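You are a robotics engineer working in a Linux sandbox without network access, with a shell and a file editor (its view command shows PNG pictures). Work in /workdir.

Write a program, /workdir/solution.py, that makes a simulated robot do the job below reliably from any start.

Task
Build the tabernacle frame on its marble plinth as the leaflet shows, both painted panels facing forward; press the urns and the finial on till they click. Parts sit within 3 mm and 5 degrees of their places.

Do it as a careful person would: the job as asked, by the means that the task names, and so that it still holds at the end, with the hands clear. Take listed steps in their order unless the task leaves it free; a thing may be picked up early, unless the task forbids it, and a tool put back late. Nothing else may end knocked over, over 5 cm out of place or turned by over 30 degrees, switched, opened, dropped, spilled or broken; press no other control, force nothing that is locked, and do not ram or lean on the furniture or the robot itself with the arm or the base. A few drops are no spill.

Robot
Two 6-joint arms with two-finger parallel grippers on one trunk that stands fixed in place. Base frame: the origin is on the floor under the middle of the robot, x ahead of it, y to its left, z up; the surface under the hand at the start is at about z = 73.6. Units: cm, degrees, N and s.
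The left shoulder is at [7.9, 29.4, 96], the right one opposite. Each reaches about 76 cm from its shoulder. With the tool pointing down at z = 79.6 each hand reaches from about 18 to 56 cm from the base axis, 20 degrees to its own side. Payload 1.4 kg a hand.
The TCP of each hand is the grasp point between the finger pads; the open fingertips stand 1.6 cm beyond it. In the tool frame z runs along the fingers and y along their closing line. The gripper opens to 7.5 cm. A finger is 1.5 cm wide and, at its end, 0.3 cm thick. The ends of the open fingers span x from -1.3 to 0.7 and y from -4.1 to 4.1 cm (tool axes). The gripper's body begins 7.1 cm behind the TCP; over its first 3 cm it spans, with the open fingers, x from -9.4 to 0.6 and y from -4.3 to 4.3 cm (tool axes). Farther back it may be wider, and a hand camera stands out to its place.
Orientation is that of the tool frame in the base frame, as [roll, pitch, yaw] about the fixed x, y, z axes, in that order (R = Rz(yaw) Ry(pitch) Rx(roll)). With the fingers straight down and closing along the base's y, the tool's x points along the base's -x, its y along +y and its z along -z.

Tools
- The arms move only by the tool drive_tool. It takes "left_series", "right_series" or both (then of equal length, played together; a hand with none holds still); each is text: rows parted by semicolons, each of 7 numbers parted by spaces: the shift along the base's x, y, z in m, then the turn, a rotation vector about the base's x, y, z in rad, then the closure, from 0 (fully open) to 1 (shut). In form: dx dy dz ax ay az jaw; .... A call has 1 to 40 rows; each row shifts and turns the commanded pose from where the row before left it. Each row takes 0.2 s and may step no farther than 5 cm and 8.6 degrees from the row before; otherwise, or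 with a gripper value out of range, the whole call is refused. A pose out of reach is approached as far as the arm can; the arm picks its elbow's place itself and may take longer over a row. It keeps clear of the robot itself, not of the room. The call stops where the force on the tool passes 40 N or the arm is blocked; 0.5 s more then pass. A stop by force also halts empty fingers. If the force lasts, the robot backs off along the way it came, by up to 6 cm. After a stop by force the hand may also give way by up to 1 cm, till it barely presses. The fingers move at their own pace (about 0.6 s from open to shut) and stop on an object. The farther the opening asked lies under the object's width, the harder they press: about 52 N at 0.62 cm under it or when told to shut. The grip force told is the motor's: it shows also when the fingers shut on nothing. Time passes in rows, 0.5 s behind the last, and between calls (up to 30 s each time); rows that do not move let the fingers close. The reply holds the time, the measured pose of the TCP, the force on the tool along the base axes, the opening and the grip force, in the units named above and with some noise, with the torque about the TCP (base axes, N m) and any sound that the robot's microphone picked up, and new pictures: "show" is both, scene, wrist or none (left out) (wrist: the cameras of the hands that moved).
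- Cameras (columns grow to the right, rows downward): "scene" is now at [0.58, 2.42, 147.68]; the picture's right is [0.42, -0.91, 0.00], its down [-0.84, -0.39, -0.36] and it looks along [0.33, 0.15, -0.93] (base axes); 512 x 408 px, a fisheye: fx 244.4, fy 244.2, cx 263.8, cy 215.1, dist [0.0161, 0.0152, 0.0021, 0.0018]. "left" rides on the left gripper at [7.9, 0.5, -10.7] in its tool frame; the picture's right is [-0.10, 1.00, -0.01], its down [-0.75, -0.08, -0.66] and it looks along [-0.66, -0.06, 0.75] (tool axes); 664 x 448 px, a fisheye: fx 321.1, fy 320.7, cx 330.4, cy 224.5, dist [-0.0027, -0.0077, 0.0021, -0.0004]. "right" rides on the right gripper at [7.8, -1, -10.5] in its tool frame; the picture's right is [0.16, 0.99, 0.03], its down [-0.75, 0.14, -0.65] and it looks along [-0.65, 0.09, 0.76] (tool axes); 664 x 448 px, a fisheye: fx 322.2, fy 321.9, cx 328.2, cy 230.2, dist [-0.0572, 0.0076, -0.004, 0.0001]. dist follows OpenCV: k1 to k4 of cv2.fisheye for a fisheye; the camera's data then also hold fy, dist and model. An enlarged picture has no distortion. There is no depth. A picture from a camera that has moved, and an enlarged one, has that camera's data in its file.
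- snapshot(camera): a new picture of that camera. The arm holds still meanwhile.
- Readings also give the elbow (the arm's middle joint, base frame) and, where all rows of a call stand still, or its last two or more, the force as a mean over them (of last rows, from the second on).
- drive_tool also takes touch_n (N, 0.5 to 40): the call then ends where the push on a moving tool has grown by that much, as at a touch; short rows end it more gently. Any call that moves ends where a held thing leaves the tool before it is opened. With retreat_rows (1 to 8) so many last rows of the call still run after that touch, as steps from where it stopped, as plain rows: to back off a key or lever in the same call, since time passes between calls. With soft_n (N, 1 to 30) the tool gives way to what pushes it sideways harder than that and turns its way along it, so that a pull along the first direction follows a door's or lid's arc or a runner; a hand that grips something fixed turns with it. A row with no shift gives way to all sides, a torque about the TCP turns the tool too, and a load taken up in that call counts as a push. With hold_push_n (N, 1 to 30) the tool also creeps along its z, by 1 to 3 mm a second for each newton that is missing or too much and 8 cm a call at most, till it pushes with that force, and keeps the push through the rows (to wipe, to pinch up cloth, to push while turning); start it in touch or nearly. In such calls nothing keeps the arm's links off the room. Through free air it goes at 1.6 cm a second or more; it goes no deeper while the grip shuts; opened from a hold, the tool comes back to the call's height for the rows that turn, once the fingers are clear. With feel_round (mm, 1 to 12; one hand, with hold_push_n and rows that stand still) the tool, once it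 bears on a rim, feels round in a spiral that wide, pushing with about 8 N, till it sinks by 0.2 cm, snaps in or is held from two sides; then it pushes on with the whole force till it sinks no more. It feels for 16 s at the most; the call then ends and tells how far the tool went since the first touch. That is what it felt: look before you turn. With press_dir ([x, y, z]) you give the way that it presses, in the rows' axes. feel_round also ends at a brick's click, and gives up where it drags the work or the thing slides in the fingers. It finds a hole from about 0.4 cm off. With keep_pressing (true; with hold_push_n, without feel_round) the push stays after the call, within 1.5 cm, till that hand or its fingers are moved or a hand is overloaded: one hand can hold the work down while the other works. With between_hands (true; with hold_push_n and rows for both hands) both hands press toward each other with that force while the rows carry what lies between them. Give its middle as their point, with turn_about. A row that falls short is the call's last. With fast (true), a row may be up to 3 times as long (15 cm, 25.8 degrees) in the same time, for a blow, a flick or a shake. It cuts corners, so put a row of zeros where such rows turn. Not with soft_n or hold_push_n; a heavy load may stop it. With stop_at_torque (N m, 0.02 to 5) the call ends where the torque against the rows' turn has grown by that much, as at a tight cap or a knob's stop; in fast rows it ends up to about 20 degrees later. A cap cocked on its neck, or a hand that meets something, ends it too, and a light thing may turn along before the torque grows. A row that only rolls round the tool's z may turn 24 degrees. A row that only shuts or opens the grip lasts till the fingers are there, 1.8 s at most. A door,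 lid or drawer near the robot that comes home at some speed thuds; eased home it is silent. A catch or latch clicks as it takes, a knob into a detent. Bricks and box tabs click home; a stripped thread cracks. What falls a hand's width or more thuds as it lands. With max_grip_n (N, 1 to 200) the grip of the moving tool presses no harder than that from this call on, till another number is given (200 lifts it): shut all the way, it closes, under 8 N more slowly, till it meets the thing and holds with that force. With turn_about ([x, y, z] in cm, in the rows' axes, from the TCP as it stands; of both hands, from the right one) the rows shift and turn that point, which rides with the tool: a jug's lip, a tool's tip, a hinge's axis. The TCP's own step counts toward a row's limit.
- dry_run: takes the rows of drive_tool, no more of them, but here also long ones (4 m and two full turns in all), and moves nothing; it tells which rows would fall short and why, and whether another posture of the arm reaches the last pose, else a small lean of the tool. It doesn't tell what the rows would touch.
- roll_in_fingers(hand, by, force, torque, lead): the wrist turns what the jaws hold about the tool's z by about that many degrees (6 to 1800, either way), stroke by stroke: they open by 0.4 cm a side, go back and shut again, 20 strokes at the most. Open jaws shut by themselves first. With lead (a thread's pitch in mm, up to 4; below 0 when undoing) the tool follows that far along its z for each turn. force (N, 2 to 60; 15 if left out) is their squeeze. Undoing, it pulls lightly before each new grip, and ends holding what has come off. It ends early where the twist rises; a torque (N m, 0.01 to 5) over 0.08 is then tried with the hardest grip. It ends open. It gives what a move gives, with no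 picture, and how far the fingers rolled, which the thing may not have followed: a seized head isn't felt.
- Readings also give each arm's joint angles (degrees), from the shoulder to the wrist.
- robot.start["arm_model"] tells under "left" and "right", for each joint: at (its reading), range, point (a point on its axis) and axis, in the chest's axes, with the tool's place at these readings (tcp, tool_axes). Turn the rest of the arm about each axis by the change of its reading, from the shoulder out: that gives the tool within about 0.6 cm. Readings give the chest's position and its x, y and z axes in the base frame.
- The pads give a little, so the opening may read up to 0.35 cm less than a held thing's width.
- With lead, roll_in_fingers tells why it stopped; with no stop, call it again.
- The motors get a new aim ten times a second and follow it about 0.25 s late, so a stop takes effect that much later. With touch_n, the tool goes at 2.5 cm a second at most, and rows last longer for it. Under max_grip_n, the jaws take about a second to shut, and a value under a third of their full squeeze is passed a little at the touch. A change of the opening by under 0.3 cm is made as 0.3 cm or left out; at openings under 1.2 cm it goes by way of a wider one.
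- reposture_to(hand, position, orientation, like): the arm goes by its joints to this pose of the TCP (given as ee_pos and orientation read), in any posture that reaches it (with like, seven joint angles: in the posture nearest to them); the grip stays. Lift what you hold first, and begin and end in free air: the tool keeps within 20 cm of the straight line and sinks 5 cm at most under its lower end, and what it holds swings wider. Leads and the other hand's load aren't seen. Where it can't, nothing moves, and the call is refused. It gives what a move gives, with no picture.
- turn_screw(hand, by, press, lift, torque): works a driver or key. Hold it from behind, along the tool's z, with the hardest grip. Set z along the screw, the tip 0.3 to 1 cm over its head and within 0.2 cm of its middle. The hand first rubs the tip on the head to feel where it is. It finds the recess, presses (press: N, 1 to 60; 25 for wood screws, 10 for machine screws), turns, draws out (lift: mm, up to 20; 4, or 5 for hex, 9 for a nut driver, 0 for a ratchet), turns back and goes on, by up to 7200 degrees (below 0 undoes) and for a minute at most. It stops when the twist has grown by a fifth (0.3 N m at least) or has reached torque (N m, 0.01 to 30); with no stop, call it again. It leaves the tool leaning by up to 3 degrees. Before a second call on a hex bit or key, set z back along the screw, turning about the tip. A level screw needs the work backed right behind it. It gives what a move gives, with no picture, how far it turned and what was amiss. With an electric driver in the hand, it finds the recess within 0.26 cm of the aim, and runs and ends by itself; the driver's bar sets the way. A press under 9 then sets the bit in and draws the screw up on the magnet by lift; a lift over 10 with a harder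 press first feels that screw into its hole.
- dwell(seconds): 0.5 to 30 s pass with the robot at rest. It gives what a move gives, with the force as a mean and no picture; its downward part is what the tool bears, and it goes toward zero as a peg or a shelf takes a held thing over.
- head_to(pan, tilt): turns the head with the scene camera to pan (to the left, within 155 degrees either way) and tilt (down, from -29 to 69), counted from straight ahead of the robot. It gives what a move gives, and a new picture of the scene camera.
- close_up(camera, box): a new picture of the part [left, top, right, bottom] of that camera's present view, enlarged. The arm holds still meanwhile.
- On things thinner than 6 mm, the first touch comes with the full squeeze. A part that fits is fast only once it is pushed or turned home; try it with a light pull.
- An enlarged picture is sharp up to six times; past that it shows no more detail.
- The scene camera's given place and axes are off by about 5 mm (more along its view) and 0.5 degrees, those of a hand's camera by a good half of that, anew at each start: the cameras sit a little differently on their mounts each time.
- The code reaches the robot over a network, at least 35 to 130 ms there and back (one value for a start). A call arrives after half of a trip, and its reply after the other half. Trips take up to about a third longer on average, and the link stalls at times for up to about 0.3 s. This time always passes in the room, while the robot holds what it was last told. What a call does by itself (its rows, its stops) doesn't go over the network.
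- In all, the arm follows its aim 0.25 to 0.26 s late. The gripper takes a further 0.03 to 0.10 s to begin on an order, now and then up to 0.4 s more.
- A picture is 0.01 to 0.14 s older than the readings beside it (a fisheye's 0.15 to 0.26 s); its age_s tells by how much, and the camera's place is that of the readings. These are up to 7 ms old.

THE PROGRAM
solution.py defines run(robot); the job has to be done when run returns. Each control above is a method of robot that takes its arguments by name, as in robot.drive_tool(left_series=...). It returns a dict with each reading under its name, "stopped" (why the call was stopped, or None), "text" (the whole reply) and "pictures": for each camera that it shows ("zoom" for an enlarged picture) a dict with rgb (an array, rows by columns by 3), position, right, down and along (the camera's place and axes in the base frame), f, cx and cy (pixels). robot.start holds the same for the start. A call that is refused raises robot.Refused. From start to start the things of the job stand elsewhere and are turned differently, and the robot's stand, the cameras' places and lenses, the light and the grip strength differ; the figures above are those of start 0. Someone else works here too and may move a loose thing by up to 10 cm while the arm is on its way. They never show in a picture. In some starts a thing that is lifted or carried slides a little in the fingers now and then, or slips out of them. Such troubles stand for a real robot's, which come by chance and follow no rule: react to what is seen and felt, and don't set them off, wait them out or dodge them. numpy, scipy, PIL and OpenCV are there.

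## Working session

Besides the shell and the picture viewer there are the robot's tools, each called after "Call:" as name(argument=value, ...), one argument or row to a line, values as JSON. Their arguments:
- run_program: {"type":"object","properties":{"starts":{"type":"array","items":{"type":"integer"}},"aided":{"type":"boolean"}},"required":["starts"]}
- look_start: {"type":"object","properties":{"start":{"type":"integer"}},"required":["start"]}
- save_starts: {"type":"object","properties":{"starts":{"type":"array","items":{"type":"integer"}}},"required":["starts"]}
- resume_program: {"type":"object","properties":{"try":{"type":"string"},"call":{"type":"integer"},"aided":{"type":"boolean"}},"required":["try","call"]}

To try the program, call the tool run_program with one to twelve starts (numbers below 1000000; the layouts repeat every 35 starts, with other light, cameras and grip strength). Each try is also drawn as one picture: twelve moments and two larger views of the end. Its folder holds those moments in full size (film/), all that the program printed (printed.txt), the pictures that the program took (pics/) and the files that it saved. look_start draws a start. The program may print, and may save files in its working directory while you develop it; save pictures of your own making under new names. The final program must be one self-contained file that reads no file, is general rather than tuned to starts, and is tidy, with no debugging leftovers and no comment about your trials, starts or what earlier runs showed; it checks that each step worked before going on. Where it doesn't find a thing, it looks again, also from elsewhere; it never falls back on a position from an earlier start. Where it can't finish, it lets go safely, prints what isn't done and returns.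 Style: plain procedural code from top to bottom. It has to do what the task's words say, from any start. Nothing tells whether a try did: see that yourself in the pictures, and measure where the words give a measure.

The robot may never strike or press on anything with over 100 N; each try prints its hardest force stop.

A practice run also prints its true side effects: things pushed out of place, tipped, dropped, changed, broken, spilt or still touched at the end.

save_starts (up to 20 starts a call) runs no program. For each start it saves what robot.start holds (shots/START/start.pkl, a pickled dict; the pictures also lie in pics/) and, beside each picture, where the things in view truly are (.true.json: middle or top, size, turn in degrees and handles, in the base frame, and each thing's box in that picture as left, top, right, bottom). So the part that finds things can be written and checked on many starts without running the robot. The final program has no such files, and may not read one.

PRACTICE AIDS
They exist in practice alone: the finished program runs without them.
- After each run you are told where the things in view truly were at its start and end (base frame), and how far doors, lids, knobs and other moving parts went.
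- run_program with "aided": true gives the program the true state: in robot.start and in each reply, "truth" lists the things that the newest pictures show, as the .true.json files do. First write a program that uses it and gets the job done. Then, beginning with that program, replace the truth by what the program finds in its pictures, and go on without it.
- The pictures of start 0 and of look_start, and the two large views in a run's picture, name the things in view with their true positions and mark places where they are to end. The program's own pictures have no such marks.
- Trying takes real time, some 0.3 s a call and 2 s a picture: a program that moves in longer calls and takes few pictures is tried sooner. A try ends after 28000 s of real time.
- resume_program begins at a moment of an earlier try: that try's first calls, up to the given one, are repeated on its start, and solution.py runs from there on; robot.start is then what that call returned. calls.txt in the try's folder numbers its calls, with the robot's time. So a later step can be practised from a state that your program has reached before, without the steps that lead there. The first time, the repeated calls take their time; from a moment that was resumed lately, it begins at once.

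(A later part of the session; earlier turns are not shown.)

Call:
run_program(
  starts=[107,109,110,112,113,117,118],
)

```text
start 107: the program ran to its end; ended at 1359 s after 659 calls; force stops 0; side effects: none; picture: runs/047_start107/film.png
truly, at the start (base frame, cm): marble plinth middle [36.8, 7.8, 75.9], turned -148.0 degrees; blue pedestal middle [41.1, -9.1, 76.8], turned 152.0 degrees; column base middle [38.2, 18.2, 75.6], turned 45.0 degrees; red column middle [45.0, -16.3, 79.9], turned -58.0 degrees; blue pedestal middle [54.4, -13.4, 76.8], turned -171.0 degrees; column base middle [42.9, -29.2, 75.6], turned 173.0 degrees; red column middle [45.1, -24.5, 79.9], turned -114.0 degrees; column capital middle [22.2, -8.6, 74.4], turned 77.0 degrees; blue apron panel middle [54.0, 6.0, 76.1], turned 91.0 degrees; gilt sill middle [29.7, 30.7, 75.0], turned 93.0 degrees; landscape panel middle [55.9, -21.5, 80.6], turned -135.0 degrees; blue frieze middle [40.6, 40.0, 76.4], turned -51.0 degrees; gilt cornice middle [51.5, 31.4, 75.3], turned -90.0 degrees; gilt pediment middle [60.1, 41.7, 76.5], turned -61.0 degrees; gilt urn middle [35.5, -17.0, 75.6], turned -149.0 degrees; gilt urn middle [38.0, -37.6, 75.6], turned -73.0 degrees
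truly, at the end (base frame, cm): marble plinth middle [36.8, 7.8, 75.9], turned -148.0 degrees; column base middle [42.8, 11.5, 81.4], turned 36.0 degrees; red column middle [42.9, 11.5, 87.1], turned -27.0 degrees; column base middle [30.9, 4.1, 81.4], turned -120.0 degrees; red column middle [30.9, 4.1, 87.1], turned 1.0 degrees; gilt sill middle [36.9, 7.8, 79.7], turned 32.0 degrees; landscape panel middle [36.8, 7.8, 85.6], turned -148.0 degrees; blue frieze middle [36.9, 7.7, 93.7], turned 32.0 degrees; gilt cornice middle [36.9, 7.7, 94.6], turned 32.0 degrees; gilt pediment middle [36.8, 7.7, 96.8], turned 32.0 degrees; gilt urn middle [30.3, 3.6, 96.4], turned -148.0 degrees; gilt urn middle [43.5, 11.8, 96.4], turned -89.0 degrees; red finial middle [36.8, 7.7, 99.5], turned 168.0 degrees

start 109: the program ran to its end; ended at 1180 s after 584 calls; force stops 0; side effects: none; picture: runs/047_start109/film.png
truly, at the start (base frame, cm): marble plinth middle [40.2, 11.0, 77.2], turned 76.0 degrees; blue pedestal middle [25.0, 6.6, 78.1], turned 84.0 degrees; column base middle [29.5, 2.4, 76.9], turned 97.0 degrees; red column middle [42.6, -14.7, 81.2], turned 21.0 degrees; column capital middle [24.5, -2.8, 76.4], turned -154.0 degrees; blue pedestal middle [35.9, -30.4, 78.1], turned -110.0 degrees; column base middle [32.2, 14.9, 76.9], turned -23.0 degrees; red column middle [45.9, -19.9, 81.2], turned 58.0 degrees; column capital middle [50.6, -5.9, 76.4], turned -144.0 degrees; blue apron panel middle [51.7, 11.3, 77.4], turned 90.0 degrees; gilt sill middle [28.5, 44.1, 76.2], turned -101.0 degrees; landscape panel middle [52.6, -20.9, 81.9], turned 135.0 degrees; blue frieze middle [35.1, 37.6, 77.6], turned -102.0 degrees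; gilt cornice middle [44.1, 37.1, 76.5], turned 85.0 degrees; gilt pediment middle [60.5, 43.4, 77.8], turned -62.0 degrees; gilt urn middle [56.9, -15.9, 76.8], turned 123.0 degrees
truly, at the end (base frame, cm): marble plinth middle [40.2, 11.0, 77.2], turned 76.0 degrees; column base middle [42.0, 17.9, 82.8], turned -82.0 degrees; red column middle [42.0, 17.8, 88.7], turned 54.0 degrees; column base middle [38.4, 4.0, 82.8], turned 168.0 degrees; red column middle [38.4, 3.9, 88.7], turned 80.0 degrees; gilt sill middle [40.2, 11.0, 81.0], turned 76.0 degrees; landscape panel middle [40.2, 10.9, 87.1], turned -104.0 degrees; blue frieze middle [40.2, 10.9, 95.3], turned -104.0 degrees; gilt cornice middle [40.2, 10.8, 96.3], turned 76.0 degrees; gilt pediment middle [40.2, 10.9, 98.5], turned -104.0 degrees; gilt urn middle [42.1, 18.5, 98.1], turned 152.0 degrees; gilt urn middle [38.3, 3.2, 98.1], turned -73.0 degrees; red finial middle [40.2, 10.9, 101.3], turned -150.0 degrees

start 110: the program ran to its end; ended at 1243 s after 659 calls; force stops 0; side effects: none; picture: runs/047_start110/film.png
truly, at the start (base frame, cm): marble plinth middle [39.4, 21.7, 76.5], turned 148.0 degrees; blue pedestal middle [49.5, 1.2, 77.4], turned 88.0 degrees; column base middle [35.8, 12.0, 76.1], turned -40.0 degrees; red column middle [46.3, -9.2, 80.6], turned -36.0 degrees; column capital middle [38.7, -18.8, 75.7], turned 116.0 degrees; blue pedestal middle [28.0, -2.8, 77.4], turned -123.0 degrees; column base middle [27.3, -14.0, 76.1], turned -163.0 degrees; red column middle [46.1, -16.6, 80.6], turned 44.0 degrees; column capital middle [43.6, 5.1, 75.7], turned 130.0 degrees; blue apron panel middle [53.3, 16.0, 76.6], turned 91.0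 degrees; gilt sill middle [26.8, 43.2, 75.5], turned 90.0 degrees; landscape panel middle [55.8, -15.0, 81.3], turned -17.0 degrees; blue frieze middle [37.8, 44.8, 76.9], turned 97.0 degrees; gilt cornice middle [45.1, 44.4, 75.8], turned 94.0 degrees; gilt pediment middle [56.2, 50.7, 77.1], turned 107.0 degrees; gilt urn middle [44.6, -21.6, 76.1], turned 16.0 degrees
truly, at the end (base frame, cm): marble plinth middle [39.4, 21.7, 76.5], turned 148.0 degrees; column base middle [33.3, 25.6, 82.2], turned -33.0 degrees; red column middle [33.3, 25.6, 88.3], turned 13.0 degrees; column base middle [45.7, 17.8, 82.2], turned -119.0 degrees; red column middle [45.7, 17.7, 88.3], turned 90.0 degrees; gilt sill middle [39.5, 21.7, 80.4], turned -32.0 degrees; landscape panel middle [39.6, 21.7, 86.6], turned -32.0 degrees; blue frieze middle [39.5, 21.6, 95.1], turned -32.0 degrees; gilt cornice middle [39.5, 21.6, 96.1], turned -32.0 degrees; gilt pediment middle [39.6, 21.6, 98.4], turned -32.0 degrees; gilt urn middle [46.4, 17.3, 98.0], turned 11.0 degrees; gilt urn middle [32.6, 25.9, 98.0], turned 119.0 degrees; red finial middle [39.6, 21.6, 101.3], turned -137.0 degrees

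start 112: the program ran to its end; ended at 1317 s after 688 calls; force stops 0; side effects: none; picture: runs/047_start112/film.png
truly, at the start (base frame, cm): marble plinth middle [49.5, -0.4, 75.5], turned -106.0 degrees; blue pedestal middle [35.1, 6.0, 76.3], turned -18.0 degrees; column base middle [39.6, -22.6, 75.1], turned -11.0 degrees; red column middle [50.0, -27.9, 79.5], turned 120.0 degrees; column capital middle [31.3, -28.8, 74.7], turned 164.0 degrees; blue pedestal middle [51.7, -44.8, 76.3], turned -89.0 degrees; column base middle [48.2, -39.8, 75.1], turned -113.0 degrees; red column middle [48.9, -32.2, 79.5], turned 73.0 degrees; blue apron panel middle [57.2, -1.7, 75.6], turned 88.0 degrees; gilt sill middle [32.0, 18.3, 74.5], turned 80.0 degrees; landscape panel middle [57.8, -31.5, 80.2], turned -138.0 degrees; blue frieze middle [41.3, 25.9, 75.9], turned 72.0 degrees; gilt cornice middle [52.3, 24.3, 74.8], turned -77.0 degrees; gilt pediment middle [66.3, 25.8, 76.1], turned 167.0 degrees; gilt urn middle [32.7, -10.6, 75.1], turned -51.0 degrees; gilt urn middle [36.9, -34.6, 75.1], turned 141.0 degrees
truly, at the end (base frame, cm): marble plinth middle [49.5, -0.4, 75.5], turned -106.0 degrees; blue pedestal middle [51.5, 6.4, 78.2], turned 74.0 degrees; column base middle [51.5, 6.4, 81.0], turned 26.0 degrees; red column middle [51.6, 6.4, 86.9], turned -113.0 degrees; column capital middle [51.6, 6.4, 90.8], turned -108.0 degrees; column base middle [47.5, -7.3, 81.0], turned -76.0 degrees; red column middle [47.5, -7.3, 86.9], turned 129.0 degrees; gilt sill middle [49.5, -0.5, 79.3], turned -107.0 degrees; landscape panel middle [49.5, -0.6, 85.3], turned -107.0 degrees; blue frieze middle [49.6, -0.4, 93.5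], turned 74.0 degrees; gilt cornice middle [49.6, -0.4, 94.5], turned 74.0 degrees; gilt pediment middle [49.6, -0.4, 96.8], turned -106.0 degrees; gilt urn middle [51.8, 7.1, 96.3], turned 89.0 degrees; gilt urn middle [47.4, -8.0, 96.3], turned -135.0 degrees; red finial middle [49.6, -0.4, 99.5], turned -170.0 degrees

start 113: the program ran to its end; ended at 1214 s after 646 calls; force stops 0; side effects: none; picture: runs/047_start113/film.png
truly, at the start (base frame, cm): marble plinth middle [48.3, 5.5, 76.7], turned -79.0 degrees; blue pedestal middle [31.3, 13.7, 77.6], turned 3.0 degrees; column base middle [37.9, 10.0, 76.4], turned -68.0 degrees; red column middle [55.4, -22.3, 80.9], turned -104.0 degrees; column capital middle [51.0, -21.8, 75.9], turned 57.0 degrees; blue pedestal middle [45.7, -20.8, 77.6], turned -26.0 degrees; column base middle [34.4, -18.6, 76.4], turned -157.0 degrees; red column middle [54.4, -28.2, 80.9], turned 30.0 degrees; column capital middle [38.4, -44.8, 75.9], turned 130.0 degrees; blue apron panel middle [60.8, 4.9, 76.9], turned 95.0 degrees; gilt sill middle [51.7, 31.4, 75.8], turned 95.0 degrees; landscape panel middle [63.9, -26.0, 81.5], turned 151.0 degrees; blue frieze middle [43.9, 30.1, 77.2], turned 90.0 degrees; gilt cornice middle [37.7, 23.9, 76.0], turned 95.0 degrees; gilt pediment middle [65.5, 35.7, 77.4], turned 146.0 degrees; gilt urn middle [50.3, -44.2, 76.3], turned 134.0 degrees
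truly, at the end (base frame, cm): marble plinth middle [48.3, 5.5, 76.7], turned -79.0 degrees; blue pedestal middle [46.9, 12.6, 79.5], turned -79.0 degrees; column base middle [46.9, 12.6, 82.4], turned -95.0 degrees; red column middle [49.7, -1.7, 88.4], turned -53.0 degrees; red column middle [46.9, 12.6, 88.4], turned 49.0 degrees; column capital middle [46.9, 12.6, 92.4], turned -169.0 degrees; gilt sill middle [48.3, 5.5, 80.6], turned -79.0 degrees; landscape panel middle [48.3, 5.5, 86.8], turned -79.0 degrees; blue frieze middle [48.3, 5.4, 95.2], turned 101.0 degrees; gilt cornice middle [48.3, 5.4, 96.2], turned 101.0 degrees; gilt pediment middle [48.3, 5.4, 98.5], turned 101.0 degrees; gilt urn middle [49.9, -2.5, 98.0], turned -124.0 degrees; gilt urn middle [46.7, 13.3, 98.0], turned -124.0 degrees; red finial middle [48.3, 5.4, 101.3], turned -154.0 degrees

start 117: the program ran to its end; ended at 1253 s after 647 calls; force stops 0; side effects: none; picture: runs/047_start117/film.png
truly, at the start (base frame, cm): marble plinth middle [43.3, -8.3, 76.1], turned -103.0 degrees; blue pedestal middle [50.8, -22.2, 76.9], turned -120.0 degrees; column base middle [47.5, -29.1, 75.7], turned 31.0 degrees; red column middle [45.5, -35.8, 80.0], turned -24.0 degrees; column capital middle [33.7, -45.8, 75.3], turned 149.0 degrees; blue pedestal middle [21.7, -34.0, 76.4], turned -91.0 degrees; column base middle [55.4, -37.7, 75.7], turned -161.0 degrees; red column middle [44.8, -39.5, 80.0], turned 51.0 degrees; column capital middle [45.1, -48.5, 75.3], turned -2.0 degrees; blue apron panel middle [54.7, -10.3, 76.2], turned 83.0 degrees; gilt sill middle [30.6, -0.9, 75.1], turned -97.0 degrees; landscape panel middle [51.6, -42.1, 80.7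], turned 4.0 degrees; blue frieze middle [41.5, 19.0, 76.5], turned 68.0 degrees; gilt cornice middle [50.8, 18.2, 75.4], turned 78.0 degrees; gilt pediment middle [35.2, 24.3, 76.7], turned -121.0 degrees; gilt urn middle [31.5, -25.6, 75.6], turned 169.0 degrees
truly, at the end (base frame, cm): marble plinth middle [43.3, -8.3, 76.1], turned -103.0 degrees; red column middle [44.9, -1.5, 87.2], turned -65.0 degrees; column capital middle [41.8, -15.1, 91.1], turned -104.0 degrees; blue pedestal middle [41.7, -15.0, 78.7], turned -13.0 degrees; column base middle [41.7, -15.1, 81.5], turned -67.0 degrees; red column middle [41.8, -15.1, 87.2], turned 76.0 degrees; gilt sill middle [43.3, -8.3, 79.8], turned -103.0 degrees; landscape panel middle [43.3, -8.4, 85.7], turned -103.0 degrees; blue frieze middle [43.4, -8.3, 93.7], turned 77.0 degrees; gilt cornice middle [43.4, -8.2, 94.7], turned 77.0 degrees; gilt pediment middle [43.4, -8.2, 96.8], turned -103.0 degrees; gilt urn middle [41.6, -15.8, 96.4], turned -130.0 degrees; gilt urn middle [45.1, -0.8, 96.4], turned 154.0 degrees; red finial middle [43.4, -8.2, 99.5], turned -149.0 degrees

start 118: the program ran to its end; ended at 1428 s after 765 calls; force stops 0; side effects: none; picture: runs/047_start118/film.png
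truly, at the start (base frame, cm): marble plinth middle [43.1, 8.9, 77.1], turned 2.0 degrees; blue pedestal middle [35.9, -8.9, 77.9], turned -98.0 degrees; column base middle [71.3, -15.6, 76.7], turned 70.0 degrees; red column middle [55.8, -16.4, 81.1], turned 102.0 degrees; column capital middle [53.0, 20.0, 76.3], turned 13.0 degrees; blue pedestal middle [49.0, -40.1, 77.9], turned 68.0 degrees; column base middle [37.5, -4.1, 76.7], turned 10.0 degrees; red column middle [56.9, -25.0, 81.1], turned 118.0 degrees; column capital middle [49.0, -7.4, 76.3], turned -127.0 degrees; blue apron panel middle [60.8, 7.5, 77.2], turned 94.0 degrees; gilt sill middle [50.8, 34.8, 76.1], turned -88.0 degrees; landscape panel middle [64.7, -21.8, 81.8], turned 1.0 degrees; blue frieze middle [42.9, 34.5, 77.5], turned 89.0 degrees; gilt cornice middle [35.4, 26.4, 76.4], turned -89.0 degrees; gilt pediment middle [62.4, 40.0, 77.7], turned 49.0 degrees; gilt urn middle [58.6, -2.9, 76.6], turned -45.0 degrees
truly, at the end (base frame, cm): marble plinth middle [43.1, 8.9, 77.1], turned 2.0 degrees; column base middle [36.0, 8.7, 82.7], turned 89.0 degrees; red column middle [36.1, 8.6, 88.6], turned -176.0 degrees; gilt sill middle [43.2, 9.0, 80.9], turned 2.0 degrees; landscape panel middle [43.2, 8.9, 87.0], turned -178.0 degrees; blue frieze middle [43.3, 8.9, 95.3], turned 2.0 degrees; gilt cornice middle [43.3, 8.9, 96.3], turned 2.0 degrees; gilt pediment middle [43.3, 9.0, 98.5], turned 2.0 degrees; gilt urn middle [35.3, 8.6, 98.1], turned 151.0 degrees; gilt urn middle [51.2, 9.2, 98.1], turned -133.0 degrees; red finial middle [43.3, 9.0, 101.3], turned 77.0 degrees
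```

```bash
cd /workdir && wc src/*.py && python tools/sum.py 047 | cut -c1-200 | head -120
```

```text
    16     67    454 src/00_head.py
    61    165   1395 src/10_geom.py
   113    759   5517 src/20_shapes.py
   124   1050   7288 src/25_kit.py
   210   1292  10387 src/30_camera.py
    98    625   5107 src/40_fit.py
   223   1470  12698 src/50_find.py
   160   1037   8034 src/60_arm.py
    68    472   3751 src/62_body.py
   255   1427  11538 src/65_move.py
   166    958   8259 src/70_look.py
   285   2340  16737 src/80_plan.py
   168    878   7673 src/82_stock.py
   337   2171  17532 src/85_skill.py
   108    449   4110 src/90_run.py
  2392  15160 120480 total
047_start107: {12 miss capital, finial} {51 miss capital, finial} {53 miss } apron/l pedes/l pedes/rp(141 m0.60 s0.0)(143 m0.69 s0.0)(145 m0.58 s0.0) sill/l base/l base/r colum/r~ colum/r lands/r capi
   [659 The frame is built.] 
  END 659 1568s open []
047_start109: {12 miss } apron/l pedes/l {72 miss } pedes/l pedes/r sill/l base/l base/l colum/l colum/r lands/r capit/l capit/r friez/l corni/l pedim/l(430 m0.95 s0.5) finia/l <479 snap> P15 urn/r <5
   [584 The frame is built.] 
  END 584 1394s open []
047_start110: {12 miss } apron/l pedes/l~*~* pedes/l sill/l(174 m0.96 s0.6) base/l base/l colum/l colum/r lands/l capit/l capit/l friez/l(411 m0.97 s0.3) corni/l pedim/l finia/r <532 snap> P12 urn/l <
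   [659 The frame is built.] 
  END 659 1507s open []
047_start112: {12 miss } +apron/r apron/l pedes/l pedes/r sill/l base/r base/r colum/r colum/r lands/r capit/l* capit/r friez/r +corni/l corni/r +pedim/l pedim/r finia/r <587 snap> P15 urn/l <634 snap
   [688 The frame is built.] 
  END 688 1520s open []
047_start113: {12 miss } +apron/l apron/r pedes/l(127 m0.98 s0.4)~ pedes/r sill/l base/l base/r colum/r colum/r lands/r capit/r capit/r friez/l corni/l pedim/l finia/r <541 snap> P18 urn/r <580 snap> 
   [646 The frame is built.] 
  END 646 1436s open []
047_start117: {12 miss pedestal, urn} {49 miss pedestal, urn} {51 miss pedestal} {53 miss } apron/r~ pedes/r~~ pedes/r(132 m0.90 s0.3)~ sill/r base/r base/rp colum/r colum/r +lands/r lands/r capit/r* 
   [647 The frame is built.] 
  END 647 1496s open []
047_start118: {12 miss } apron/l(60 m0.93 s0.4)*** pedes/l~ pedes/r sill/l base/l +lands/r +colum/r base/rp~ colum/r colum/r +lands/r lands/l capit/l capit/l friez/l* corni/l pedim/l finia/l** <635 sn
   [765 The frame is built.] 
  END 765 1719s open []
```

```bash
cd /workdir && python tools/sum.py 047 | cut -c190-420 | grep -v '^$'; cat exp/e3.py; cat src/90_run.py
```

```text
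ands/r capit/r* capit/l(383 m0.94 s0.3) friez/l(415 m0.99 s0.3) corni/l pedim/l finia/r~(530 m0.68 s0.0)*(533 m0.68 s0.0)~*(545 m0.66 s0.0) <562 snap> P12 urn/r <599 snap> P12 urn/l <644 snap> P9 {659 miss }
15 urn/r <521 snap> P18 urn/r <569 snap> P15 {584 miss }
P12 urn/l <579 snap> P18 +urn/r urn/l <644 snap> P15 {659 miss }
l <634 snap> P9 urn/r <673 snap> P15 {688 miss }
<580 snap> P12 urn/r <631 snap> P9 {646 miss }
r capit/r* capit/r friez/r corni/l pedim/r finia/l <538 snap> P9 urn/r <587 snap> P9 urn/r <632 snap> P15 {647 miss }
l** <635 snap> P12 urn/r <674 snap> P9 urn/r***~ <750 snap> P12 {765 miss }
RESUME=None
_run=run
def run(robot):
    if RESUME:
        w=restore(robot,RESUME);build(w);withdraw(w)
    else: _run(Spy(robot));w=DBG['world']
    log('open',open_seats(w))
    dump(w,'w%04d'%DBG['calls'])
STOP=None
_work_left=work_left
def carry_on(w,_c=carry_on):
    if STOP and open_seats(w)[0][0]==STOP: raise Stop()
    _c(w)
class Stop(Exception): pass
def build(w,_b=build):
    try: _b(w)
    except Stop: pass
_get_bearings=get_bearings
def get_bearings(w,*a): DBG['world']=w;return _get_bearings(w,*a)

# ---------------------------------------------------------------- the job

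def open_seats(world):
    taken = [part['seat'] for part in frame_parts(world)]
    return [seat for step in STEPS for seat in step if seat not in taken]


def unpressed(world):
    return [part for part in frame_parts(world) if part['kind'] in PRESSED and not part.get('clicked')]


def to_press(world):
    return [part for part in unpressed(world) if part.get('presses', 0) < 4]


def advance(world, seat):
    """Make one carry toward filling a seat. A tool pose counts among the failures till its step has worked."""
    kind = seat[0]
    parts = loose_parts(world, kind)
    if not parts or 'plinth' in missing_kinds(world):
        raise Setback('the %s is not in sight' % ('plinth' if parts else kind))
    if kind in PANELS and not parts[0].get('faced'):
        check_face(world, parts[0])
    move = plan_rescue(world) or plan_step(world, seat)
    park(world, other_arm(world, move['arm']))
    world['failures'].append(move['tool'])
    if pick_up(world, move):
        world['failures'][-1] = move['place'] @ move['grip']
        if move['final']:
            seat_part(world, move['arm'], move['place'], seat)
        else:
            set_down(world, move['arm'], move['place'])
    world['failures'].pop()


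def free_hands(world):
    """Put down what a hand still holds, and open and raise a hand that has shut on something else or on nothing."""
    for arm in world['arms']:
        if arm['opening'] == 0:
            glide(world, arm, tool_pose(arm))
            if arm['held'] and arm['width'] > SHUT:
                lift(world, arm, 2.5)
                see_held(world, arm, look(world, arm))
                put_away(world, arm)
            else:
                world['parts'] = without(world['parts'], arm['held'])
                let_go(world, arm)


def attempt(step, *arguments):
    """Do a step, and tell whether it worked."""
    try:
        step(*arguments)
    except (Setback, ValueError) as why:
        print('Setback:', why)
        return False
    return True


def carry_on(world):
    if world['unsure']:
        free_hands(world)
        take_stock(world)
        world['unsure'] = False
    if to_press(world):
        press_home(world, to_press(world)[0])
    elif open_seats(world):
        advance(world, open_seats(world)[0])


def work_left(world):
    return 2 * len(open_seats(world)) + len(to_press(world))


def build(world):
    """Fill the seats in the leaflet's order. After a setback or a thud, and at the end, see how things stand."""
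    least_left, fruitless, world['unsure'] = work_left(world), 0, bool(missing_kinds(world))
    while fruitless < 22:
        last_look = not work_left(world)
        world['unsure'] |= last_look
        if not attempt(carry_on, world):
            world['unsure'] = True
        elif last_look and not work_left(world):
            return
        fruitless = 0 if work_left(world) < least_left else fruitless + 1 + world['unsure']
        least_left = min(work_left(world), least_left)


def withdraw(world):
    """Leave the hands empty and clear of the work."""
    any(attempt(free_hands, world) for _ in range(3))
    for arm in world['arms']:
        if arm['held']:
            attempt(touch_down, world, arm, (tool_pose(arm) - world['table']['pose'])[2, 3])
        any(attempt(park, world, arm) for _ in range(2))


def run(robot):
    world = {'robot': robot, 'arms': [make_arm(robot.start, name) for name in ('left', 'right')], 'parts': [],
             'ghosts': [], 'failures': [], 'unsure': False, 'rearward': X, 'chance': np.random.default_rng(0)}
    raised = all(attempt(follow, world, arm, [arm['joints'], PARKED]) for arm in world['arms'])
    if raised and any(attempt(get_bearings, world, pan) for pan in (5, -3, 13)):
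        build(world)
        withdraw(world)
    undone = ['the %s is not in place' % seat[0] for seat in open_seats(world)]
    undone += ['the %s has not clicked on' % part['kind'] for part in unpressed(world)]
    print('Not done: ' + '; '.join(undone) if undone else 'The frame is built.')
```

Call:
run_program(
  starts=[116,121,123,124,126,133,115],
)

```text
start 116: the program ran to its end; ended at 1366 s after 691 calls; force stops 0; side effects: none; picture: runs/048_start116/film.png
truly, at the start (base frame, cm): marble plinth middle [38.5, 30.2, 75.8], turned -167.0 degrees; blue pedestal middle [52.7, 7.7, 76.7], turned 173.0 degrees; column base middle [37.5, 9.7, 75.5], turned -108.0 degrees; red column middle [45.9, -1.2, 80.0], turned 15.0 degrees; column capital middle [56.2, -18.1, 75.1], turned -88.0 degrees; blue pedestal middle [35.7, -5.1, 76.7], turned -72.0 degrees; column base middle [50.7, -13.6, 75.5], turned -89.0 degrees; red column middle [46.0, -7.9, 80.0], turned -147.0 degrees; column capital middle [63.1, -8.1, 75.1], turned 99.0 degrees; blue apron panel middle [52.5, 26.2, 76.0], turned 96.0 degrees; gilt sill middle [22.2, 51.9, 74.9], turned -99.0 degrees; landscape panel middle [56.4, -5.8, 80.7], turned 96.0 degrees; blue frieze middle [33.4, 49.9, 76.3], turned -80.0 degrees; gilt cornice middle [44.2, 52.6, 75.2], turned 95.0 degrees; gilt pediment middle [54.3, 55.1, 76.5], turned -107.0 degrees; gilt urn middle [42.9, 12.4, 75.4], turned -65.0 degrees
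truly, at the end (base frame, cm): marble plinth middle [38.5, 30.2, 75.8], turned -167.0 degrees; red column middle [45.7, 31.9, 87.6], turned 19.0 degrees; column base middle [31.4, 28.6, 81.6], turned -74.0 degrees; red column middle [31.4, 28.6, 87.6], turned -97.0 degrees; gilt sill middle [38.5, 30.2, 79.8], turned -167.0 degrees; landscape panel middle [38.5, 30.2, 86.0], turned -167.0 degrees; gilt cornice middle [38.5, 30.3, 95.5], turned 13.0 degrees; gilt pediment middle [38.5, 30.3, 97.8], turned -167.0 degrees; gilt urn middle [30.6, 28.4, 97.3], turned -141.0 degrees; gilt urn middle [46.4, 32.1, 97.3], turned 117.0 degrees; red finial middle [38.5, 30.3, 100.6], turned -103.0 degrees

start 121: the program ran to its end; ended at 1482 s after 727 calls; force stops 0; side effects: none; picture: runs/048_start121/film.png
truly, at the start (base frame, cm): marble plinth middle [38.6, 3.8, 76.8], turned 83.0 degrees; blue pedestal middle [44.3, -31.3, 77.7], turned 46.0 degrees; column base middle [24.8, 5.9, 76.4], turned 76.0 degrees; red column middle [47.9, -16.1, 81.0], turned -128.0 degrees; column capital middle [48.3, -10.3, 76.0], turned 153.0 degrees; blue pedestal middle [33.0, -41.2, 77.7], turned 177.0 degrees; column base middle [28.3, -29.5, 76.4], turned 172.0 degrees; red column middle [48.3, -26.5, 81.0], turned 119.0 degrees; column capital middle [30.5, -4.9, 76.0], turned -81.0 degrees; blue apron panel middle [52.4, 10.3, 76.9], turned 124.0 degrees; gilt sill middle [27.6, 32.4, 75.8], turned 93.0 degrees; landscape panel middle [55.0, -21.9, 81.7], turned 145.0 degrees; blue frieze middle [34.3, 38.0, 77.2], turned 105.0 degrees; gilt cornice middle [42.2, 38.3, 76.1], turned 102.0 degrees; gilt pediment middle [49.1, 37.9, 77.4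], turned -91.0 degrees; gilt urn middle [32.1, -19.6, 76.4], turned -129.0 degrees
truly, at the end (base frame, cm): marble plinth middle [38.6, 3.8, 76.8], turned 83.0 degrees; column base middle [39.5, 11.2, 82.6], turned -150.0 degrees; red column middle [37.6, -3.7, 88.7], turned 42.0 degrees; blue pedestal middle [39.5, 11.2, 79.7], turned -97.0 degrees; column base middle [37.6, -3.6, 82.6], turned -66.0 degrees; red column middle [39.6, 11.1, 88.7], turned -167.0 degrees; gilt sill middle [38.6, 3.7, 80.7], turned 83.0 degrees; landscape panel middle [38.6, 3.7, 87.1], turned -97.0 degrees; blue frieze middle [38.6, 3.7, 95.7], turned 82.0 degrees; gilt cornice middle [38.6, 3.6, 96.7], turned 82.0 degrees; gilt pediment middle [38.6, 3.7, 99.1], turned 82.0 degrees; gilt urn middle [39.7, 11.9, 98.6], turned 113.0 degrees; gilt urn middle [37.5, -4.5, 98.6], turned -67.0 degrees; red finial middle [38.6, 3.7, 101.9], turned -83.0 degrees

start 123: the program ran to its end; ended at 1268 s after 634 calls; force stops 0; side effects: none; picture: runs/048_start123/film.png
truly, at the start (base frame, cm): marble plinth middle [39.7, 6.5, 76.8], turned -84.0 degrees; blue pedestal middle [33.4, -2.2, 77.7], turned 14.0 degrees; column base middle [46.0, -20.5, 76.5], turned 32.0 degrees; red column middle [41.6, -21.6, 80.9], turned -133.0 degrees; column capital middle [24.6, -15.2, 76.0], turned -139.0 degrees; blue pedestal middle [34.1, -19.0, 77.7], turned -27.0 degrees; column base middle [24.1, -1.9, 76.5], turned 139.0 degrees; red column middle [39.2, -27.2, 80.9], turned -87.0 degrees; column capital middle [56.1, -26.3, 76.0], turned -102.0 degrees; blue apron panel middle [51.2, 6.4, 77.0], turned 85.0 degrees; gilt sill middle [28.6, 14.2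, 75.8], turned 97.0 degrees; landscape panel middle [46.6, -26.4, 81.6], turned -146.0 degrees; blue frieze middle [40.7, 41.1, 77.2], turned -90.0 degrees; gilt cornice middle [47.3, 33.5, 76.1], turned 82.0 degrees; gilt pediment middle [55.8, 38.0, 77.4], turned -73.0 degrees; gilt urn middle [20.7, -24.2, 76.4], turned -111.0 degrees
truly, at the end (base frame, cm): marble plinth middle [39.7, 6.5, 76.8], turned -84.0 degrees; column base middle [40.4, -0.8, 82.5], turned 68.0 degrees; red column middle [39.0, 13.7, 88.5], turned -94.0 degrees; red column middle [40.4, -0.8, 88.5], turned 96.0 degrees; gilt sill middle [39.7, 6.5, 80.7], turned 96.0 degrees; landscape panel middle [39.7, 6.4, 86.9], turned -84.0 degrees; blue frieze middle [39.7, 6.4, 95.3], turned 96.0 degrees; gilt cornice middle [39.7, 6.4, 96.3], turned -85.0 degrees; gilt pediment middle [39.7, 6.4, 98.6], turned -84.0 degrees; gilt urn middle [38.9, 14.5, 98.2], turned -146.0 degrees; gilt urn middle [40.5, -1.6, 98.2], turned -84.0 degrees; red finial middle [39.7, 6.4, 101.4], turned 175.0 degrees

start 124: the program ran to its end; ended at 1503 s after 782 calls; force stops 0; side effects: none; picture: runs/048_start124/film.png
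truly, at the start (base frame, cm): marble plinth middle [28.7, 4.4, 75.8], turned -87.0 degrees; blue pedestal middle [36.8, -43.6, 76.6], turned 169.0 degrees; column base middle [40.1, -19.4, 75.4], turned -53.0 degrees; red column middle [40.1, -24.5, 79.7], turned 1.0 degrees; column capital middle [54.2, -36.5, 75.0], turned 108.0 degrees; blue pedestal middle [45.1, -19.4, 76.6], turned 79.0 degrees; column base middle [31.7, -12.6, 75.4], turned 22.0 degrees; red column middle [40.9, -32.1, 79.7], turned 105.0 degrees; column capital middle [44.4, 9.8, 75.0], turned -124.0 degrees; blue apron panel middle [49.9, 1.9, 75.9], turned 87.0 degrees; gilt sill middle [28.1, 29.6, 74.8], turned 98.0 degrees; landscape panel middle [49.3, -27.6, 80.4], turned 154.0 degrees; blue frieze middle [35.8, 29.4, 76.2], turned 87.0 degrees; gilt cornice middle [45.9, 28.8, 75.1], turned 80.0 degrees; gilt pediment middle [54.7, 35.4, 76.4], turned -97.0 degrees; gilt urn middle [21.4, -12.8, 75.4], turned 81.0 degrees
truly, at the end (base frame, cm): marble plinth middle [28.7, 4.4, 75.8], turned -87.0 degrees; red column middle [29.1, -2.5, 86.9], turned 46.0 degrees; column base middle [28.4, 11.4, 81.2], turned -43.0 degrees; red column middle [28.4, 11.4, 86.9], turned -163.0 degrees; gilt sill middle [28.7, 4.5, 79.5], turned -87.0 degrees; landscape panel middle [28.7, 4.5, 85.4], turned -87.0 degrees; gilt cornice middle [28.8, 4.5, 94.4], turned -88.0 degrees; gilt pediment middle [28.8, 4.4, 96.5], turned 92.0 degrees; gilt urn middle [29.1, -3.3, 96.1], turned -59.0 degrees; gilt urn middle [28.4, 12.1, 96.1], turned 92.0 degrees; red finial middle [28.8, 4.4, 99.2], turned -89.0 degrees

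start 126: the program ran to its end; ended at 1750 s after 901 calls; force stops 0; side effects: none; picture: runs/048_start126/film.png
truly, at the start (base frame, cm): marble plinth middle [39.3, 4.0, 76.4], turned -107.0 degrees; blue pedestal middle [36.2, -9.5, 77.3], turned 172.0 degrees; column base middle [51.7, 9.8, 76.1], turned -101.0 degrees; red column middle [49.7, -24.0, 80.4], turned 50.0 degrees; column capital middle [31.9, -30.0, 75.7], turned -127.0 degrees; blue pedestal middle [30.2, -13.8, 77.3], turned -119.0 degrees; column base middle [66.2, -30.3, 76.1], turned 53.0 degrees; red column middle [50.1, -30.4, 80.4], turned 169.0 degrees; blue apron panel middle [55.6, 3.8, 76.6], turned 93.0 degrees; gilt sill middle [28.2, 36.6, 75.5], turned 89.0 degrees; landscape panel middle [57.3, -28.8, 81.0], turned -180.0 degrees; blue frieze middle [33.9, 18.3, 76.8], turned 174.0 degrees; gilt cornice middle [47.4, 29.4, 75.8], turned 93.0 degrees; gilt pediment middle [54.8, 40.6, 77.0], turned -117.0 degrees; gilt urn middle [39.0, -43.0, 76.0], turned 43.0 degrees; red finial middle [55.5, -16.2, 75.9], turned -74.0 degrees
truly, at the end (base frame, cm): marble plinth middle [39.3, 4.0, 76.4], turned -107.0 degrees; column base middle [41.4, 10.6, 81.8], turned -98.0 degrees; red column middle [41.4, 10.7, 87.6], turned 21.0 degrees; column base middle [37.2, -2.6, 81.8], turned 107.0 degrees; red column middle [37.3, -2.6, 87.6], turned -94.0 degrees; gilt sill middle [39.3, 4.1, 80.1], turned -107.0 degrees; landscape panel middle [39.3, 4.0, 86.0], turned -108.0 degrees; blue frieze middle [39.3, 4.0, 94.0], turned 73.0 degrees; gilt cornice middle [39.3, 4.0, 95.0], turned -108.0 degrees; gilt pediment middle [39.3, 4.0, 97.2], turned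 72.0 degrees; gilt urn middle [41.6, 11.4, 96.7], turned 100.0 degrees; gilt urn middle [37.0, -3.3, 96.8], turned -79.0 degrees; red finial middle [39.3, 4.0, 99.8], turned 161.0 degrees

start 133: the program ran to its end; ended at 1463 s after 739 calls; force stops 0; side effects: none; picture: runs/048_start133/film.png
truly, at the start (base frame, cm): marble plinth middle [43.8, 17.0, 76.1], turned -108.0 degrees; blue pedestal middle [42.9, -28.6, 76.9], turned 144.0 degrees; column base middle [35.2, 12.0, 75.8], turned -20.0 degrees; red column middle [48.0, -9.3, 80.0], turned 102.0 degrees; column capital middle [35.6, 19.3, 75.3], turned 75.0 degrees; blue pedestal middle [27.2, 14.5, 76.9], turned -108.0 degrees; column base middle [33.0, -35.5, 75.5], turned -70.0 degrees; red column middle [47.9, -18.6, 80.0], turned -169.0 degrees; column capital middle [51.5, -5.3, 75.3], turned 91.0 degrees; blue apron panel middle [54.3, 14.4, 76.3], turned 90.0 degrees; gilt sill middle [30.9, 31.5, 75.2], turned 84.0 degrees; landscape panel middle [56.4, -14.8, 80.7], turned -146.0 degrees; blue frieze middle [39.5, 42.0, 76.5], turned 98.0 degrees; gilt cornice middle [48.1, 38.7, 75.4], turned -90.0 degrees; gilt pediment middle [57.8, 48.5, 76.7], turned -96.0 degrees; gilt urn middle [31.8, -25.4, 75.7], turned 145.0 degrees
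truly, at the end (base frame, cm): marble plinth middle [43.8, 17.0, 76.1], turned -108.0 degrees; column base middle [46.0, 23.7, 81.5], turned 17.0 degrees; red column middle [46.0, 23.7, 87.3], turned 132.0 degrees; column base middle [41.7, 10.4, 81.5], turned 58.0 degrees; red column middle [41.7, 10.4, 87.3], turned -128.0 degrees; gilt sill middle [43.9, 17.1, 79.8], turned 72.0 degrees; landscape panel middle [43.9, 17.1, 85.7], turned -108.0 degrees; blue frieze middle [43.8, 17.0, 93.8], turned 72.0 degrees; gilt cornice middle [43.9, 17.0, 94.7], turned -108.0 degrees; gilt pediment middle [43.9, 17.0, 96.9], turned -108.0 degrees; gilt urn middle [41.5, 9.6, 96.5], turned -109.0 degrees; gilt urn middle [46.2, 24.3, 96.5], turned -32.0 degrees; red finial middle [43.9, 17.0, 99.6], turned -136.0 degrees

start 115: the program ran to its end; ended at 1452 s after 700 calls; force stops 0; side effects: none; picture: runs/048_start115/film.png
truly, at the start (base frame, cm): marble plinth middle [47.0, 19.6, 77.1], turned -103.0 degrees; blue pedestal middle [38.2, 18.9, 78.0], turned 9.0 degrees; column base middle [53.2, -28.0, 76.8], turned 39.0 degrees; red column middle [45.9, -10.8, 81.3], turned 46.0 degrees; column capital middle [53.2, -21.6, 76.3], turned 57.0 degrees; blue pedestal middle [35.3, -2.5, 78.0], turned -113.0 degrees; column base middle [62.7, -14.1, 76.8], turned -120.0 degrees; red column middle [45.7, -15.7, 81.3], turned -58.0 degrees; column capital middle [51.3, -0.9, 76.3], turned -10.0 degrees; blue apron panel middle [56.8, 17.3, 77.3], turned 87.0 degrees; gilt sill middle [31.0, 23.7, 76.1], turned 91.0 degrees; landscape panel middle [56.7, -15.6, 81.9], turned 152.0 degrees; blue frieze middle [38.8, 55.3, 77.6], turned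 -73.0 degrees; gilt cornice middle [52.0, 51.6, 76.4], turned 108.0 degrees; gilt pediment middle [63.7, 50.9, 77.7], turned 23.0 degrees; gilt urn middle [34.6, 9.8, 76.7], turned -136.0 degrees
truly, at the end (base frame, cm): marble plinth middle [47.0, 19.6, 77.1], turned -103.0 degrees; column base middle [48.7, 26.7, 82.8], turned 130.0 degrees; red column middle [48.7, 26.7, 88.8], turned 117.0 degrees; column base middle [45.4, 12.4, 82.8], turned -69.0 degrees; red column middle [45.4, 12.4, 88.8], turned -29.0 degrees; gilt sill middle [47.1, 19.5, 81.0], turned -103.0 degrees; landscape panel middle [47.1, 19.5, 87.2], turned -103.0 degrees; blue frieze middle [47.0, 19.5, 95.6], turned -103.0 degrees; gilt cornice middle [47.0, 19.5, 96.6], turned 77.0 degrees; gilt pediment middle [47.0, 19.5, 98.9], turned -103.0 degrees; gilt urn middle [48.8, 27.4, 98.5], turned -177.0 degrees; gilt urn middle [45.2, 11.6, 98.5], turned -104.0 degrees; red finial middle [47.0, 19.5, 101.7], turned 153.0 degrees
```

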